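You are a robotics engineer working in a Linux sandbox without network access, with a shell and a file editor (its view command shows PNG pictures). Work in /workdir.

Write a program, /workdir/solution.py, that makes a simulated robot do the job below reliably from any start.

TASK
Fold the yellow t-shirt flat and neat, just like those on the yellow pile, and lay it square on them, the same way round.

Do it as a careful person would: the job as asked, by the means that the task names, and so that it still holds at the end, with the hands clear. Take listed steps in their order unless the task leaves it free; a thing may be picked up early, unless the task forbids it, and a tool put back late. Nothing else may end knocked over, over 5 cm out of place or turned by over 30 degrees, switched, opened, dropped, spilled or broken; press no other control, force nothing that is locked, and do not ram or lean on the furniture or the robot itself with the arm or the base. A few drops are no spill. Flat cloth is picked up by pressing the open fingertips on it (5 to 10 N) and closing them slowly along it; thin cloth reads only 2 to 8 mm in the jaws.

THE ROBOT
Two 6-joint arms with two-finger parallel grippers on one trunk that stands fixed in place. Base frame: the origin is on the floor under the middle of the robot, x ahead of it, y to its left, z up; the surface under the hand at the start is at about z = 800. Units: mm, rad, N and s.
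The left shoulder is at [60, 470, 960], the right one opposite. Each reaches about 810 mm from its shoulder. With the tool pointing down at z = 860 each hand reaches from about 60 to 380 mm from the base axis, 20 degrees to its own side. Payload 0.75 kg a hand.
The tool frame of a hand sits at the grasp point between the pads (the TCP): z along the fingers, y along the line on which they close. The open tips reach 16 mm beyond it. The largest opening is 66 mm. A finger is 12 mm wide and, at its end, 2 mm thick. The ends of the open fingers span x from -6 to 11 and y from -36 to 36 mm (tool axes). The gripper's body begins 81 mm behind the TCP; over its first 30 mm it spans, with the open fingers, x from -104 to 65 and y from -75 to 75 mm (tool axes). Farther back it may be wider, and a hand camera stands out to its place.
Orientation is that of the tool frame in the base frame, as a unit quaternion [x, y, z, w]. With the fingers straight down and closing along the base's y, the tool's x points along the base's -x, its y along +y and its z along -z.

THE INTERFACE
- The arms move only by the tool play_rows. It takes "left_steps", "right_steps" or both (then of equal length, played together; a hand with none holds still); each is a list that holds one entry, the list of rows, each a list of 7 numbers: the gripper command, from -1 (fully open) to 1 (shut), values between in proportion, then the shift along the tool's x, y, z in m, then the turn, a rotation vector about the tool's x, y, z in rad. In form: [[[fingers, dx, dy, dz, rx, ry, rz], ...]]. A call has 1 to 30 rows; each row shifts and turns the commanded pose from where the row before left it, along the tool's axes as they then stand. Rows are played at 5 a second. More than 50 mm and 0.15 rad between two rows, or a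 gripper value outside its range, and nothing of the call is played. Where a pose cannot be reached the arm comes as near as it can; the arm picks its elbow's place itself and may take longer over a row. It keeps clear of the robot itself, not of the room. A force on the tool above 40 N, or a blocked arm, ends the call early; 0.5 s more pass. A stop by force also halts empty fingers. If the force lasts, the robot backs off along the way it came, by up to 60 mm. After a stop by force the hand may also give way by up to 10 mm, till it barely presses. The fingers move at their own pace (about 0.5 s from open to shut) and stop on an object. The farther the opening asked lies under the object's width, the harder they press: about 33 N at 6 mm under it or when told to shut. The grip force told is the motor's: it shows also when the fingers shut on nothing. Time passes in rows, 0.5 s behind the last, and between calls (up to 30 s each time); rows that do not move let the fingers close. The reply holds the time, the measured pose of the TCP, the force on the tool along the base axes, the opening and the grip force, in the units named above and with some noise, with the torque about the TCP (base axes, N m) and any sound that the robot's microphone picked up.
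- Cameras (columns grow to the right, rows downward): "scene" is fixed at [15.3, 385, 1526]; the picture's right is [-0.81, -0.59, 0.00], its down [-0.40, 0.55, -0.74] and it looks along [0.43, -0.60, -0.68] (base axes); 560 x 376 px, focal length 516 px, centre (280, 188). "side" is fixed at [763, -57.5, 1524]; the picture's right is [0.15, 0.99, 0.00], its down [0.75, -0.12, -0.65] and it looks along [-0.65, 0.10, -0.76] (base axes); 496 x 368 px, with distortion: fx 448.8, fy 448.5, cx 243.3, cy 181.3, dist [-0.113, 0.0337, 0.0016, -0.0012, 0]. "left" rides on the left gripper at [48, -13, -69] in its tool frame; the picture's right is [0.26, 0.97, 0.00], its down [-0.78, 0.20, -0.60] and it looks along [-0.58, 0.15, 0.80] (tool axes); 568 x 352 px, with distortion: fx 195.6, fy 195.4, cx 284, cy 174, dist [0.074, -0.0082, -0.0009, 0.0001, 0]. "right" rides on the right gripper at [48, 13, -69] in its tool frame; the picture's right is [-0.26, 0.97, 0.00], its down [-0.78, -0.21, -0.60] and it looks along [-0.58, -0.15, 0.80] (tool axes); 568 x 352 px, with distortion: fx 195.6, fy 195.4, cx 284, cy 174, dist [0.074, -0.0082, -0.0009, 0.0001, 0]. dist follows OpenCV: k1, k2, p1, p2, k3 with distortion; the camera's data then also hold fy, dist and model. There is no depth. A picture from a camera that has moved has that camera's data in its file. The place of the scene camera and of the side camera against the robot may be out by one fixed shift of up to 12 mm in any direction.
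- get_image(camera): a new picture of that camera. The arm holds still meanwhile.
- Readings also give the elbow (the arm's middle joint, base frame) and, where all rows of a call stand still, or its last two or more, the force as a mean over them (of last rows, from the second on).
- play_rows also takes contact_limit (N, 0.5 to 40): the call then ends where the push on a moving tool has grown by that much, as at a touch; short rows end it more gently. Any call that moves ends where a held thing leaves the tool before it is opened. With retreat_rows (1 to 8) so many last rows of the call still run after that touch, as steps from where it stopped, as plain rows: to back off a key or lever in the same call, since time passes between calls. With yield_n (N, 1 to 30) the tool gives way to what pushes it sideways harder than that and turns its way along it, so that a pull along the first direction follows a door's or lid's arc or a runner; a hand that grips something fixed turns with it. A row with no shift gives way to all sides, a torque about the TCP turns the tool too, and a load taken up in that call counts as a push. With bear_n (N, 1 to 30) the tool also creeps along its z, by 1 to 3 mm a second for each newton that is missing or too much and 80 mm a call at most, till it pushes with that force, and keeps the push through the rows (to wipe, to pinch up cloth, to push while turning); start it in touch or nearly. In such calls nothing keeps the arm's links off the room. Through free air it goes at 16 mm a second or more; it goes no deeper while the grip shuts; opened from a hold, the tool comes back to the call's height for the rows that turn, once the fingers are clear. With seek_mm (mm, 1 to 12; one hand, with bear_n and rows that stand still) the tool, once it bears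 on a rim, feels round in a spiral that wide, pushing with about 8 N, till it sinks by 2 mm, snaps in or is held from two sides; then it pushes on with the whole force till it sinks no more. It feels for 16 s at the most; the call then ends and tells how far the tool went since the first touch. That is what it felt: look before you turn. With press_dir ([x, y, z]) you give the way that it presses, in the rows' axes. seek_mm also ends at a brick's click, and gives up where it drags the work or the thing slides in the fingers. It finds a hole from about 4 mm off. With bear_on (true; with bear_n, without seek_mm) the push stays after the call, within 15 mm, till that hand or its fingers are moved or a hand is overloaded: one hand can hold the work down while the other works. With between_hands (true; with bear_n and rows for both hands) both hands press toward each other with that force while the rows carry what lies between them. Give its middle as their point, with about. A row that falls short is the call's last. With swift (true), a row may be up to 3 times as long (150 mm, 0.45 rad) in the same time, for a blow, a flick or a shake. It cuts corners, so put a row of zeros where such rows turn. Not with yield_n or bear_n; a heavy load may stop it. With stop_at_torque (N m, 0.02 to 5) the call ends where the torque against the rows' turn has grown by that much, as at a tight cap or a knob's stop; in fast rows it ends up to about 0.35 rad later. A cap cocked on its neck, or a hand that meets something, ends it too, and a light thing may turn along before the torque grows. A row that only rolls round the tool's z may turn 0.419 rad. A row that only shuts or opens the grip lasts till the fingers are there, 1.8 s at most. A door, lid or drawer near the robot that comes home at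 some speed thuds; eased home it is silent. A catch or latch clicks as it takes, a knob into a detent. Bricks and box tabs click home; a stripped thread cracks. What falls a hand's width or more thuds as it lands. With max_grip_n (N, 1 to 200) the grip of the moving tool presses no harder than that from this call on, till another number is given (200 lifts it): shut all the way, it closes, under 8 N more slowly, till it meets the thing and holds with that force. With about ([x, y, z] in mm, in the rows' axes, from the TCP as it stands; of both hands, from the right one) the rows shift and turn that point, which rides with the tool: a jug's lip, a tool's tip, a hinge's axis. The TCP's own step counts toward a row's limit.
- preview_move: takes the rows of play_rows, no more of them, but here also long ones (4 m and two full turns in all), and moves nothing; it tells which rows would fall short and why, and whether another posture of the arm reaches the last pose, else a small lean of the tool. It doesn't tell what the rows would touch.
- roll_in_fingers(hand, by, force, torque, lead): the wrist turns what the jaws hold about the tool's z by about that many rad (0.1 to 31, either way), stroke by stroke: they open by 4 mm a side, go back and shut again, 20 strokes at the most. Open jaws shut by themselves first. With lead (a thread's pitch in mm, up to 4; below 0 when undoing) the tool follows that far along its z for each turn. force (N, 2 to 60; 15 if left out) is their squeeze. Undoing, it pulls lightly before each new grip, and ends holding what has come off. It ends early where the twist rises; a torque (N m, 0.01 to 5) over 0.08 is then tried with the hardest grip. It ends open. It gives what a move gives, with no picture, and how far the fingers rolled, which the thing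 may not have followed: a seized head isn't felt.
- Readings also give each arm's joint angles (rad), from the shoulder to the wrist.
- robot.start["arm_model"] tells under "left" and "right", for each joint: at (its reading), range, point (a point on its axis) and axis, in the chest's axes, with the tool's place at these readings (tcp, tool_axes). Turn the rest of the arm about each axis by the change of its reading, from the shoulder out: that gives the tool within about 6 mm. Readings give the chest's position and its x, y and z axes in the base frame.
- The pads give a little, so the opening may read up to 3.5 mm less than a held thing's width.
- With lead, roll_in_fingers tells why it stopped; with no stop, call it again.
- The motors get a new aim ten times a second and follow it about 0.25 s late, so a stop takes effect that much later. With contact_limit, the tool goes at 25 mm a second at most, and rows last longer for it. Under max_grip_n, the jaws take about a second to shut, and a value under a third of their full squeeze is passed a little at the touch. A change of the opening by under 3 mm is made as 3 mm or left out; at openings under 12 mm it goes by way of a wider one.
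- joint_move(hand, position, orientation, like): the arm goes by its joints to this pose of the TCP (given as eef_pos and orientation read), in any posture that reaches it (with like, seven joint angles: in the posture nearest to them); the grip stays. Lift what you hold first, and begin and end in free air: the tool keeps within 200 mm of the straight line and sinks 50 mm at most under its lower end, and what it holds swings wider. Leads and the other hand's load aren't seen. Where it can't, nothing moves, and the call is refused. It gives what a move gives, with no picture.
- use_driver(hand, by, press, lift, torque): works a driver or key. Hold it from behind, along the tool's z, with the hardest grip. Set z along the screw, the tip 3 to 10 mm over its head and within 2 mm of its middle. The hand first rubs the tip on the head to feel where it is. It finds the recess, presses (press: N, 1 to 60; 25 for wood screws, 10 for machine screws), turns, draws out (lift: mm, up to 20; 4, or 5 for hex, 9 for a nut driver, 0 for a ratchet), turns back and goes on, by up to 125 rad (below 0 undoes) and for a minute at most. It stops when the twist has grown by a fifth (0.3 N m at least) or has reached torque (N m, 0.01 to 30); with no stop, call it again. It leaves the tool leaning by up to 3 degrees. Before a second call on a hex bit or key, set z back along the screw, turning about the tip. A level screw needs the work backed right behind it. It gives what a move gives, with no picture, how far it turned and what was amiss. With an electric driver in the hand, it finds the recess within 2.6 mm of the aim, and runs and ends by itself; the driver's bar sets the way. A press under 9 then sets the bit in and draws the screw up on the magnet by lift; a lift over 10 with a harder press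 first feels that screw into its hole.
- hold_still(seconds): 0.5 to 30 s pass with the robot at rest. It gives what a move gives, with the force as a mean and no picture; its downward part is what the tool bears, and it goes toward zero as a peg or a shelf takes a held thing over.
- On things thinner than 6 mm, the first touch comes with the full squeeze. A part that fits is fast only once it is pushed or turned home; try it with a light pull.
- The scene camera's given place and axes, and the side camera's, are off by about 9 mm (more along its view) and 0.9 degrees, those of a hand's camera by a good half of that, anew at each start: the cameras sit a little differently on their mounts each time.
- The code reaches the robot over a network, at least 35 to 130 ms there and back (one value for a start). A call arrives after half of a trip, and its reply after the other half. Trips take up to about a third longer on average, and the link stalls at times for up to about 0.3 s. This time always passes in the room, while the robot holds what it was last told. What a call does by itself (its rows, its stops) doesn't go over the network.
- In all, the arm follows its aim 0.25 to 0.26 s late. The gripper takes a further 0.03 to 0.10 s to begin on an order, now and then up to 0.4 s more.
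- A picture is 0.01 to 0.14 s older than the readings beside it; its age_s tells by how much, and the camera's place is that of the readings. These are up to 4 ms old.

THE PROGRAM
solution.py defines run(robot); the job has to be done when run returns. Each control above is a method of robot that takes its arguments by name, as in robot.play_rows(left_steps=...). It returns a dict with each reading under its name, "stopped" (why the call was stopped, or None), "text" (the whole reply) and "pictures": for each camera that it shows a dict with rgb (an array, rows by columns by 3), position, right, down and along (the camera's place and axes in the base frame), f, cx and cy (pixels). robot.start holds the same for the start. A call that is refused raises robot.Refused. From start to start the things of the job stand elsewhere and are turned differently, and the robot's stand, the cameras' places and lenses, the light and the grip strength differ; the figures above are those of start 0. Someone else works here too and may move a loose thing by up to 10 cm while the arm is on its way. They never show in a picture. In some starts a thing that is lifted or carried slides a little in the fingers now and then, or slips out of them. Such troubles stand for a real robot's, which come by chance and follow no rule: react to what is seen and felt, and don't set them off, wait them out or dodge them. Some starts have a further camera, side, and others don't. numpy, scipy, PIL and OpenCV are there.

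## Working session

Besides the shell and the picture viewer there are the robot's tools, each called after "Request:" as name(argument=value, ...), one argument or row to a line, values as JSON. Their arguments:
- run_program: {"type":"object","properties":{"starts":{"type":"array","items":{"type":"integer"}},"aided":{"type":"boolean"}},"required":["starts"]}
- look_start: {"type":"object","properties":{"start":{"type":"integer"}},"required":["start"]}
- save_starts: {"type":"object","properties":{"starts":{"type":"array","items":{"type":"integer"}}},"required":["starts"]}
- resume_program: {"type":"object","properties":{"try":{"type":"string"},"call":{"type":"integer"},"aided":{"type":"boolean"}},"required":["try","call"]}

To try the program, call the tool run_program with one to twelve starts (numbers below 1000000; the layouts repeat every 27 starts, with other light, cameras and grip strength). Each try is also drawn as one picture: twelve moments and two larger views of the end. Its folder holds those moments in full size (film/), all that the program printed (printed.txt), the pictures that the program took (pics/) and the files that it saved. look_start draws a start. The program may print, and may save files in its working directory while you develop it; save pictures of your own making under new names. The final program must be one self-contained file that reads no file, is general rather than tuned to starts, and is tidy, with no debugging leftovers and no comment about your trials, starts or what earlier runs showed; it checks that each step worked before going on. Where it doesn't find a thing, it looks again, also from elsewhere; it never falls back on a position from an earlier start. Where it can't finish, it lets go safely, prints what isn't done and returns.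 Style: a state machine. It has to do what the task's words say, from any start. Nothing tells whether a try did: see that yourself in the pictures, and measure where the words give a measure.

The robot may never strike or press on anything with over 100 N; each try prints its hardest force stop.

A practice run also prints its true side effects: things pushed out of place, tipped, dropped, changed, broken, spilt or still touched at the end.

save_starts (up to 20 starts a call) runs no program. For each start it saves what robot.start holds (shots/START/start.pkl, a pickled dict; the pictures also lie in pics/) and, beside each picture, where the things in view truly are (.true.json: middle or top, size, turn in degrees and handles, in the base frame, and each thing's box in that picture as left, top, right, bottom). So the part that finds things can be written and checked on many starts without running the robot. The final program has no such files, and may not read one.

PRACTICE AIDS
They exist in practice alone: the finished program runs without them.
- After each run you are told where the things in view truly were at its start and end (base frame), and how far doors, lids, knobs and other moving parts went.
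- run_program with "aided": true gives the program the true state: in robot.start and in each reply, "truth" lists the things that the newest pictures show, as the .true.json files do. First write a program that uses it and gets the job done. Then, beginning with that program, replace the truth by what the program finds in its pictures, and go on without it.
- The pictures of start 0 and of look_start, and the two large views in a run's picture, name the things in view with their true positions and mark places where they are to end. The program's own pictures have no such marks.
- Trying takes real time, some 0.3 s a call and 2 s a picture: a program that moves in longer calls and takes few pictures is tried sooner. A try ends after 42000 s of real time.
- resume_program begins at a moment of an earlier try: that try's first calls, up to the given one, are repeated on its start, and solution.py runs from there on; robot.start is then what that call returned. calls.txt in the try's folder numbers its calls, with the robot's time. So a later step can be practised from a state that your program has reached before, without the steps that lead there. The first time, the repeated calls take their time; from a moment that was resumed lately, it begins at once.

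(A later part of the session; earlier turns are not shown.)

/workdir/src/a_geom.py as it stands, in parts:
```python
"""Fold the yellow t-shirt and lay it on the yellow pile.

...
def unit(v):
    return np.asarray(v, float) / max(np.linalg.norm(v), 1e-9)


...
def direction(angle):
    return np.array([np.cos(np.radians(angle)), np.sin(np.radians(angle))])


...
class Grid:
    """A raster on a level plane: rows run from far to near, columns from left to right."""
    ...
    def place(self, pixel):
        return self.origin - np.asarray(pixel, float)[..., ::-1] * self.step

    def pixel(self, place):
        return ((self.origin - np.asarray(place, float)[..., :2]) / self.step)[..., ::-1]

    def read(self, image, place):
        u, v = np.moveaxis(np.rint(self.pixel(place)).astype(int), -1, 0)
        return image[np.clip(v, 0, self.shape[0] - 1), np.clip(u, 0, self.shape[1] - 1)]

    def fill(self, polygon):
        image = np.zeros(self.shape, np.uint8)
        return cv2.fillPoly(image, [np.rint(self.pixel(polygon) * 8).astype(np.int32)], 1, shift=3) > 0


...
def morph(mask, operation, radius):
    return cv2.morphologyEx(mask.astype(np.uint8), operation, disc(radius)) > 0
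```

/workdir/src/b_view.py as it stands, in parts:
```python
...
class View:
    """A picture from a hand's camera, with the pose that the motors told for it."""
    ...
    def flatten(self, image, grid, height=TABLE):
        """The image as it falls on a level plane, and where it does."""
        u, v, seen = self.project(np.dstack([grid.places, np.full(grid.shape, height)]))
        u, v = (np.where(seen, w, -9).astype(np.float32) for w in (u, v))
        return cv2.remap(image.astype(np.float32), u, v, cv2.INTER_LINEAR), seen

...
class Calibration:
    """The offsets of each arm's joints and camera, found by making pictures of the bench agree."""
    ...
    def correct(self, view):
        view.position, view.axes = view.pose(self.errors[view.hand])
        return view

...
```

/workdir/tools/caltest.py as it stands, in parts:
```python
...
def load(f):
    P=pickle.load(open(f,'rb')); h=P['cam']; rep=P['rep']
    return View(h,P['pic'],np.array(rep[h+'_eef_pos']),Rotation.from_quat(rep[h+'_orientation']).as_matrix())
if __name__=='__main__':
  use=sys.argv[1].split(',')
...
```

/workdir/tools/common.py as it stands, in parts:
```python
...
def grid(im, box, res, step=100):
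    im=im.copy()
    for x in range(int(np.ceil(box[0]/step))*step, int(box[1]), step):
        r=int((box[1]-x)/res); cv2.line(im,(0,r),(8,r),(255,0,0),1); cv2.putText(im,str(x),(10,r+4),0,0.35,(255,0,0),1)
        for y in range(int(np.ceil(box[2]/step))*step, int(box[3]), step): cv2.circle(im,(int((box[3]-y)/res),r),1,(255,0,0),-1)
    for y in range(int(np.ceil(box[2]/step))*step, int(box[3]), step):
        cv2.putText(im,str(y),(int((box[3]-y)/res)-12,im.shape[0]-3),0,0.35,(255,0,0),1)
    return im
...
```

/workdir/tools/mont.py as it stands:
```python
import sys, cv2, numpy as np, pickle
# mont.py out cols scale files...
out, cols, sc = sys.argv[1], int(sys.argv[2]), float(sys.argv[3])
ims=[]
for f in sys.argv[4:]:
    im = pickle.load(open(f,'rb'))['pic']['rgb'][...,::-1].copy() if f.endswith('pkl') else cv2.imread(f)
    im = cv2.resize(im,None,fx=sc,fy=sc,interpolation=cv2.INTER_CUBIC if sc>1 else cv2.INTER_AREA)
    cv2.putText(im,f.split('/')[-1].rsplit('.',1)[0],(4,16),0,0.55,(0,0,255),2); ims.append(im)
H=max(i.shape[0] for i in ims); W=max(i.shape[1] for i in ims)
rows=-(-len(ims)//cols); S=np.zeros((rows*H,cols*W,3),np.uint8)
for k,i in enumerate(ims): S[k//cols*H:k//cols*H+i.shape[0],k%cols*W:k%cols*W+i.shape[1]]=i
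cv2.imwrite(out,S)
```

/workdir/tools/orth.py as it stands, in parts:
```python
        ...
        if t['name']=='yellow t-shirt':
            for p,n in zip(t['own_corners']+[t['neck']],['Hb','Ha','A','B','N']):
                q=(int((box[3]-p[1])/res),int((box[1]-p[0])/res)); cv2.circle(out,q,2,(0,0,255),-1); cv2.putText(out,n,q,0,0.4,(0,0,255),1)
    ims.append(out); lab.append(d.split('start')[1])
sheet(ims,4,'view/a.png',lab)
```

```bash
cd /workdir; export OMP_NUM_THREADS=1; cat > src/c_sight.py <<'E'


# ---------------------------------------------------------------- seeing cloth

class Sight:
    """What some views show together on a level plane: yellow cloth, green print and bare ground."""

    def __init__(self, views, grid, height=TABLE + 4):
        self.grid = grid
        total, share, greenness = (np.zeros(grid.shape, np.float32) for _ in range(3))
        self.bare = np.zeros(grid.shape, bool)
        for view in views:
            yellow, green, weight = self.classify(view, grid, height)
            total += weight
            share += weight * yellow
            greenness += weight * green
            self.bare |= (yellow < 0.15) & (weight > 0.1 * weight.max())
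        self.seen = total > 0
        self.yellow = self.seen & (share > 0.5 * total) & ~self.bare
        self.green = greenness / (total + 1e-9)

    @staticmethod
    def classify(view, grid, height):
        """How yellow (0 to 1) and how green each cell looks, and how sharply the view sees it."""
        tone = np.log(cv2.GaussianBlur(view.rgb, (0, 0), 0.6) + 8)
        redness, warmth = tone[..., 0] - tone[..., 1], tone[..., 1] - tone[..., 2]
        light = cv2.GaussianBlur(view.rgb.max(-1), (0, 0), 1.0)
        dark = light < 0.45 * np.percentile(light, 85)
        fingers = morph(morph(dark, cv2.MORPH_OPEN, 3), cv2.MORPH_DILATE, 4)
        flat, seen = view.flatten(np.dstack([warmth - 1.5 * redness, redness, fingers]), grid, height)
        seen &= flat[..., 2] < 0.01
        drop = view.position[2] - height
        distance = np.hypot(np.linalg.norm(grid.places - view.position[:2], axis=-1), drop)
        seen &= distance < 2.3 * drop
        if seen.sum() < 500:
            return np.zeros((3, *grid.shape), np.float32)
        index = flat[..., 0]
        wood = np.percentile(index[seen], 20)
        wood = np.median(index[seen & (index < wood + 0.12)])
        coloured = seen & (index > wood + 0.18)
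        if coloured.sum() < 200:
            return np.zeros(grid.shape), np.zeros(grid.shape), seen * (drop / distance ** 2) ** 2
        cloth = np.percentile(index[coloured], 30)
        yellow = np.clip((index - wood) / (cloth - wood), 0, 1)
        return yellow, np.median(flat[..., 1][coloured]) - flat[..., 1], seen * (drop / distance ** 2) ** 2

    def patches(self, least=4000.0):
        """The patches of cloth larger than an area, the largest first."""
        mask = morph(morph(self.yellow, cv2.MORPH_CLOSE, 2), cv2.MORPH_OPEN, 2)
        outlines, _ = cv2.findContours(mask.astype(np.uint8), cv2.RETR_EXTERNAL, cv2.CHAIN_APPROX_NONE)
        found = [Patch(self, self.grid.place(o[:, 0])) for o in outlines if cv2.contourArea(o) * self.grid.step ** 2 > least]
        return sorted(found, key=lambda patch: -patch.area)


class Patch:
    """The outline of a piece of cloth."""

    def __init__(self, sight, outline):
        self.sight, self.grid, self.outline = sight, sight.grid, outline
        self.mask = self.grid.fill(outline)
        self.points = self.grid.places[self.mask]
        self.area = len(self.points) * self.grid.step ** 2
        self.centre = self.points.mean(0)
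        rim = morph(self.mask, cv2.MORPH_DILATE, 2) & ~self.mask
        self.hidden = float((~sight.seen[rim]).mean())

    def extreme(self, way, band=6.0, points=None):
        """The middle of the outline's farthest stretch along a direction."""
        points = self.outline if points is None else points
        reach = points @ way
        middle = points[reach > reach.max() - band].mean(0)
        return middle + way * (reach.max() - middle @ way)

    def flaps(self, radius=45.0):
        """(end, outward direction, length) of the parts that stick out, the longest first."""
        core = morph(self.mask, cv2.MORPH_OPEN, radius / self.grid.step)
        if not core.any():
            core = np.linalg.norm(self.grid.places - self.centre, axis=-1) < 10
        away = cv2.distanceTransform((~core).astype(np.uint8), cv2.DIST_L2, 5) * self.grid.step
        count, labels = cv2.connectedComponents((self.mask & (away > 4)).astype(np.uint8))
        found = []
        for label in range(1, count):
            part = labels == label
            length, points = away[part].max(), self.grid.places[part]
            end = points[away[part] > length - 10].mean(0)
            way = unit(end - self.centre)
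            found.append((self.extreme(way, 10.0, points), way, float(length)))
        return sorted(found, key=lambda flap: -flap[2])
E
cat > tools/dv.py <<'E'
import pickle,glob,sys,time,os,json
for _f in sorted(glob.glob('/workdir/src/[a-y]_*.py')): exec(open(_f).read())
cv2.setNumThreads(1)
np.set_printoptions(precision=1,suppress=True,linewidth=200)
def load(f):
    P=pickle.load(open(f,'rb')); h=P['cam']; rep=P['rep']
    return View(h,P['pic'],np.array(rep[h+'_eef_pos']),Rotation.from_quat(rep[h+'_orientation']).as_matrix())
def calib(d):
    C=Calibration(); C.errors=pickle.load(open(d+'/cal.pk','rb')); return C
def photo(views,G,height=804):
    out=np.zeros((*G.shape,3),np.float32); best=np.zeros(G.shape)
    for v in views:
        w=Sight.classify(v,G,height)[2]; f,s=v.flatten(v.rgb,G,height); w=np.where(s,w+1e-15,0)
        out[w>best]=f[w>best]; best=np.maximum(w,best)
    return np.ascontiguousarray(out.clip(0,255).astype(np.uint8))
def px(G,p): return tuple(int(round(a)) for a in G.pixel(p))
def draw(im,G,poly,col=(255,0,0),closed=True): cv2.polylines(im,[np.rint(G.pixel(np.array(poly))).astype(np.int32)],closed,col,1)
def dot(im,G,p,t='',col=(0,0,255)):
    cv2.circle(im,px(G,p),2,col,-1); cv2.putText(im,t,px(G,p),0,0.4,col,1)
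def ticks(im,G):
    lo=G.place(np.array(G.shape[::-1])); hi=G.origin
    for x in range(int(np.ceil(lo[0]/100))*100,int(hi[0]),100):
        cv2.putText(im,str(x),(0,px(G,[x,0])[1]+4),0,0.33,(255,0,0),1)
        for y in range(int(np.ceil(lo[1]/100))*100,int(hi[1]),100): cv2.circle(im,px(G,[x,y]),1,(255,0,0),-1)
    for y in range(int(np.ceil(lo[1]/100))*100,int(hi[1]),100): cv2.putText(im,str(y),(px(G,[0,y])[0]-12,im.shape[0]-3),0,0.33,(255,0,0),1)
def sheet(ims, cols, out, labels=None):
    H=max(i.shape[0] for i in ims); W=max(i.shape[1] for i in ims)
    rows=-(-len(ims)//cols); S=np.zeros((rows*(H+2),min(cols,len(ims))*(W+2),3),np.uint8)
    for k,i in enumerate(ims):
        i=np.ascontiguousarray(i if i.ndim==3 else np.dstack([i]*3))
        if labels: cv2.putText(i,str(labels[k]),(30,14),0,0.5,(255,0,255),2)
        S[k//cols*(H+2):k//cols*(H+2)+i.shape[0],k%cols*(W+2):k%cols*(W+2)+i.shape[1]]=i
    cv2.imwrite(out,S[...,::-1])
def runs(pat): return sorted(glob.glob(f'/workdir/runs/{pat}_start*'),key=lambda s:(s.split('_start')[0],int(s.split('start')[1])))
E
cat > /tmp/s6.py <<'E'
exec(open('/workdir/tools/dv.py').read())
ims=[];lab=[]
for d in runs('007'):
    C=calib(d); V=[C.correct(load(f'{d}/p_cal{k}_{h}.pkl')) for k in (0,2,3) for h in HANDS]
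    G=Grid(200,800,-420,420,2.); p=Sight(V,G).patches()[0]
    G=Grid(p.centre[0]-150,p.centre[0]+150,p.centre[1]-170,p.centre[1]+150,1.); 
    im=photo(V,G); draw(im,G,p.outline)
    F=p.flaps()
    for e,w,l in F[:3]: dot(im,G,e,'%d'%l)
    T=[t for t in json.load(open(f"shots/{d.split('start')[1]}/pics/000_right.true.json"))['things'] if t['name']=='yellow t-shirt']
    if T: dot(im,G,T[0]['own_corners'][2],'A',(0,120,0))
    ims.append(im); lab.append(d.split('start')[1])
sheet(ims,4,'view/a.png',lab)
E
python3 /tmp/s6.py
```

```text
(no output)
```

View /workdir/view/a.png

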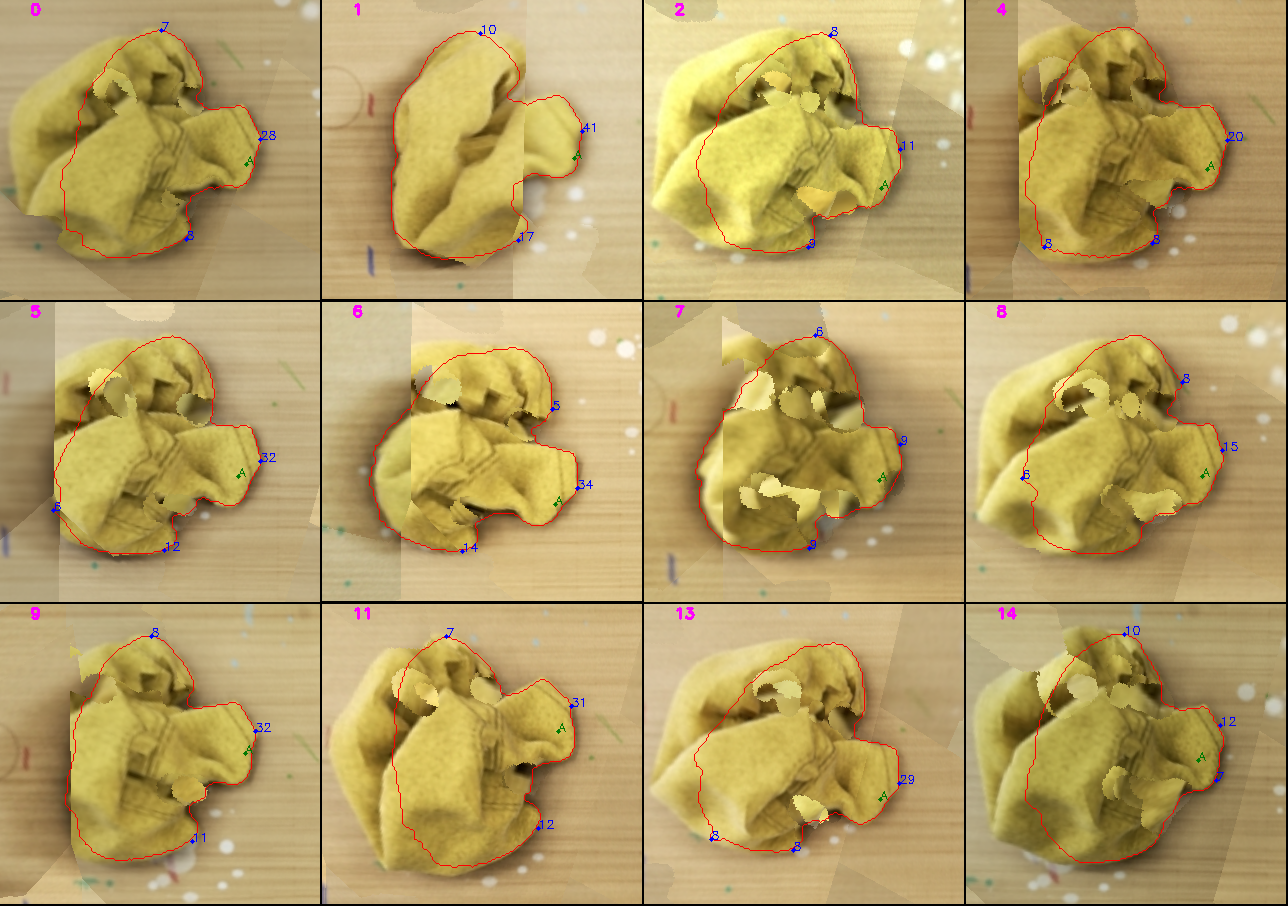

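```bash
cd /workdir; export OMP_NUM_THREADS=1; cat > tools/chain.py <<'E'
import numpy as np, cv2
def sim(paths, drag, L=410, N=14, dt=0.004, lag=0.09):
    """paths: (B, rows, 2) waypoints every 0.2 s, the first being the rest pose"""
    B,R,_=paths.shape; l=L/N
    P=paths[:,:1]-np.arange(N+1)[None,:,None]*np.array([0,l]); V=np.zeros_like(P); h1=paths[:,0].copy(); h2=h1.copy(); hist=[]
    for k in range(int((R*0.2+0.6)/dt)):
        t=min(k*dt/0.2,R-1.001); i=int(t); c=paths[:,i]+(paths[:,i+1]-paths[:,i])*(t-i)
        h1+=(c-h1)*dt/lag; h2+=(h1-h2)*dt/lag
        T=np.gradient(P,axis=1); T/=np.linalg.norm(T,axis=-1,keepdims=True)+1e-9; n=np.stack([-T[...,1],T[...,0]],-1); vn=(V*n).sum(-1,keepdims=True)
        V-=n*vn*np.minimum(np.abs(vn)*drag[:,None,None]*1e-3*dt,.5); V*=1-.3*dt; V[...,1]-=9810*dt
        Q=P+V*dt; pen=np.zeros(P.shape[:2])
        for it in range(14):
            Q[:,0]=h2
            for o in (0,1):
                d=Q[:,o+1::2]-Q[:,o:-1:2]; m=np.linalg.norm(d,axis=-1,keepdims=True); e=d*(1-l/m)/2
                Q[:,o+1::2]-=e; Q[:,o:-1:2]+=e
            d=Q[:,2:]-Q[:,:-2]; m=np.linalg.norm(d,axis=-1,keepdims=True); e=d*(1-2*l/(m+1e-6))*.004; Q[:,2:]-=e; Q[:,:-2]+=e
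            u=np.maximum(802-Q[...,1],0); Q[...,1]+=u; pen+=u
            s=Q[...,0]-P[...,0]; Q[...,0]-=np.clip(s,-.6*u,.6*u)
        Q[:,0]=h2; V=(Q-P)/dt; P=Q
        if k%25==0: hist.append(P.copy())
    return np.array(hist)
def show(H,out,cols=3):
    ims=[]
    for b in range(H.shape[1]):
        im=np.full((290,420,3),255,np.uint8)
        for k,P in enumerate(H[:,b]): cv2.polylines(im,[np.c_[(P[:,0]-150)/2,(1350-P[:,1])/2].astype(np.int32)],False,(int(255-k*255/len(H)),0,int(k*255/len(H))),1)
        cv2.putText(im,'tip %d max %d span %d'%(H[-1,b,-1,0],H[:,b,:,0].max(),H[-1,b,-1,0]-H[-1,b,0,0]),(5,14),0,.5,(0,0,0),1); ims.append(im)
    cv2.imwrite(out,np.vstack([np.hstack(ims[i:i+cols]) for i in range(0,len(ims),cols)]))
if __name__=='__main__':
    A=[[(450,1270),(560,1270),(680,1260),(700,1200),(660,1090),(590,990),(510,910),(430,860),(370,840),(330,830)],
       [(450,1270),(530,1270),(630,1270),(700,1240),(700,1120),(630,1000),(540,920),(450,860),(380,840),(330,830)],
       [(400,1270),(520,1270),(640,1250),(700,1150),(670,1030),(590,940),(500,880),(420,850),(370,840),(330,830)],
       [(450,1280),(520,1280),(590,1280),(660,1270),(700,1200),(680,1080),(600,970),(500,890),(410,850),(330,830)]]
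    P=np.repeat(np.array(A,float),3,0); H=sim(P,np.tile([0,.7,2.],4)); show(H,'view/a.png')
E
python3 tools/chain.py
```

```text
(no output)
```

View /workdir/view/a.png

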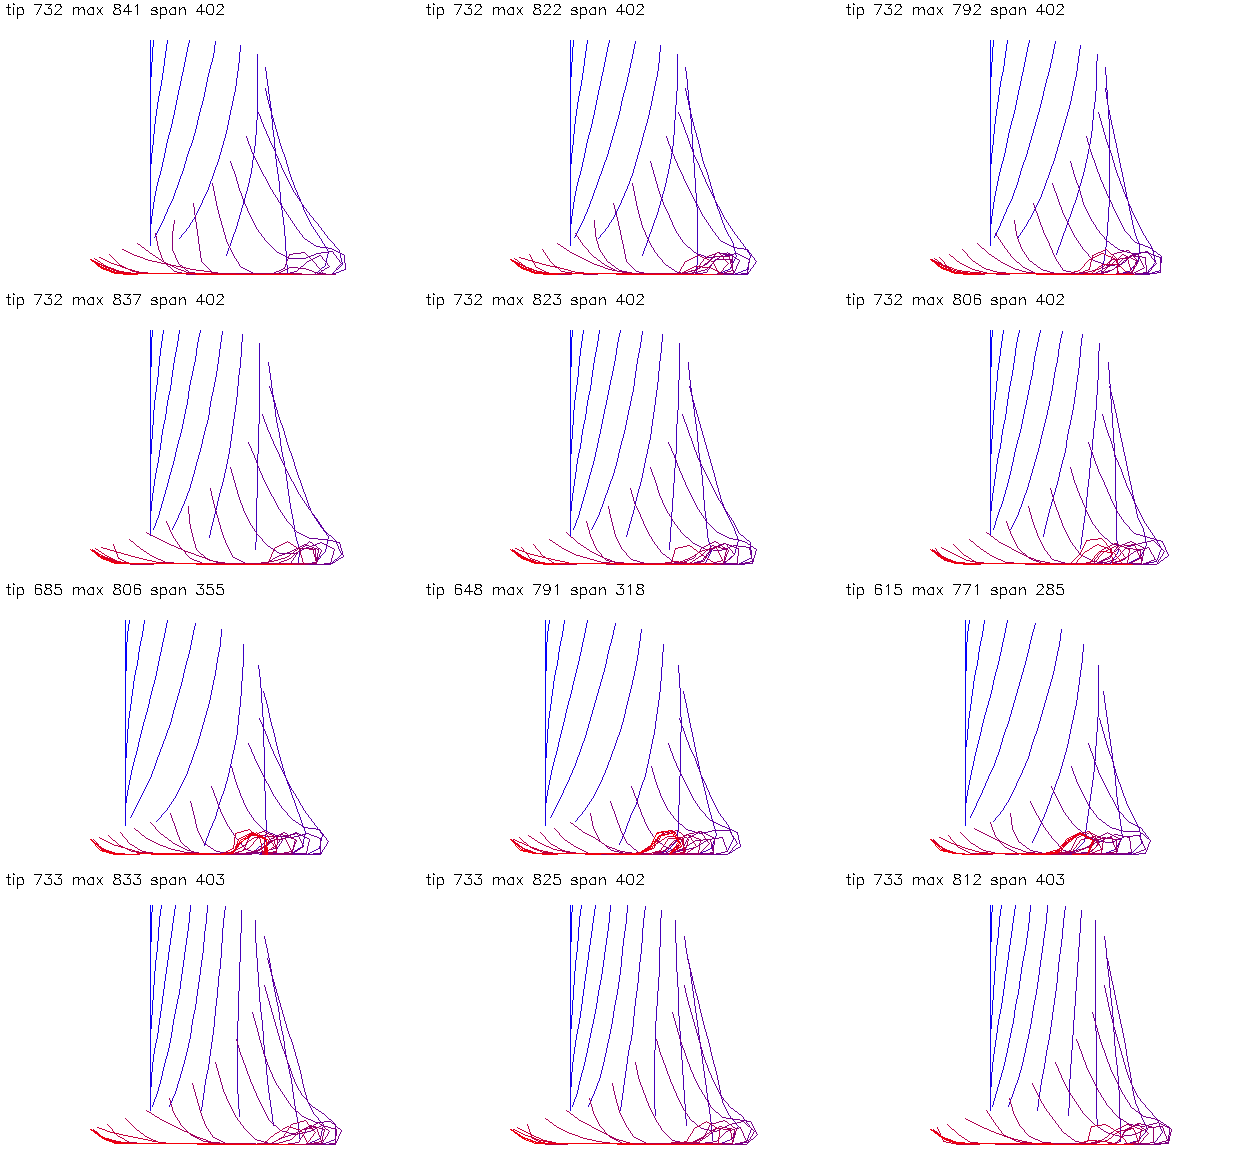

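```bash
cd /workdir; export OMP_NUM_THREADS=1; cat > tools/chainopt.py <<'E'
import sys; __name__='x'; exec(open('/workdir/tools/chain.py').read())
rs=np.random.RandomState(0); end=float(sys.argv[1])
mu=np.array([(450,1280),(520,1280),(610,1280),(690,1275),(700,1250),(660,1140),(590,1030),(510,930),(430,870),(380,840),(end,830)],float); sg=np.full(mu.shape,20.); sg[-1]=0
drag=np.array([0,.5,1.5,.5,.5]); Ls=None
def cost(P):
    B=len(P); c=np.zeros(B)
    for L,dr in ((395,[0,1.2]),(420,[0,1.2])):
        H=sim(np.repeat(P,2,0),np.tile(dr,B).astype(float),L=L,N=10,dt=0.005); H=H
        span=H[-1,:,-1,0]-H[-1,:,0,0]; d=np.diff(H,axis=2); low=(H[:,:,1:,1]<880)&(H[:,:,:,1].min(-1,keepdims=True)<806)
        curl=(np.maximum(0.35*L/10-d[...,0],0)*low).sum((0,2))+(np.maximum(d[...,1],0)*low).sum((0,2))
        k=(L-span)*2+curl*.5+np.maximum(H[...,0].max((0,2))-(end+520),0)*.5+np.maximum(end+L+35-H[...,0].max((0,2)),0)
        c+=k.reshape(B,2).sum(1)
    v=np.diff(np.concatenate([P[:,:1],P,P[:,-1:]],1),axis=1); c+=np.maximum(np.linalg.norm(v,axis=-1)-125,0).sum(1)*5+(np.linalg.norm(np.diff(v,axis=1),axis=-1)**2).sum(1)*.002
    r=np.hypot(P[...,0]-60,325); w=np.hypot(r-213,P[...,1]+38-960); c+=np.maximum(w-595,0).sum(1)*8+np.maximum(835-P[:,:-1,1],0).sum(1)*3+np.maximum(1260-P[:,0,1],0)*5+np.maximum(380-P[:,0,0],0)*3
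    return c
for it in range(28):
    n=rs.randn(120,*mu.shape); n=(n+np.roll(n,1,1)*.6)*.86; P=mu+sg*n; P[0]=mu; c=cost(P); e=P[np.argsort(c)[:14]]; sg=.75*sg+.25*np.sqrt(((e-mu)**2).mean(0)); mu=e.mean(0)
    if it%7==0: print(it,c[0],flush=True)
print(c[0],np.round(mu).astype(int).tolist())
show(sim(np.repeat(mu[None],3,0),np.array([0,.7,2.])),f'view/c{int(end)}.png')
E
timeout 560 python3 tools/chainopt.py 285 > /tmp/o1 & timeout 560 python3 tools/chainopt.py 370 > /tmp/o2; wait; cat /tmp/o1 /tmp/o2; python3 tools/mont.py view/a.png 1 1 view/c285.png view/c370.png
```

```text
0 513.84995559511
7 156.40655714687782
14 128.63453461491892
21 116.92603812013581
115.14039010502458 [[494, 1307], [529, 1298], [600, 1287], [669, 1266], [659, 1231], [626, 1166], [556, 1090], [459, 1025], [378, 959], [321, 881], [285, 830]]
0 444.843858730038
7 181.76277638120453
14 148.6739331297818
21 140.71836437725614
138.18006151169098 [[447, 1283], [489, 1275], [594, 1265], [691, 1246], [680, 1228], [657, 1145], [598, 1047], [505, 982], [437, 925], [396, 866], [370, 830]]
```

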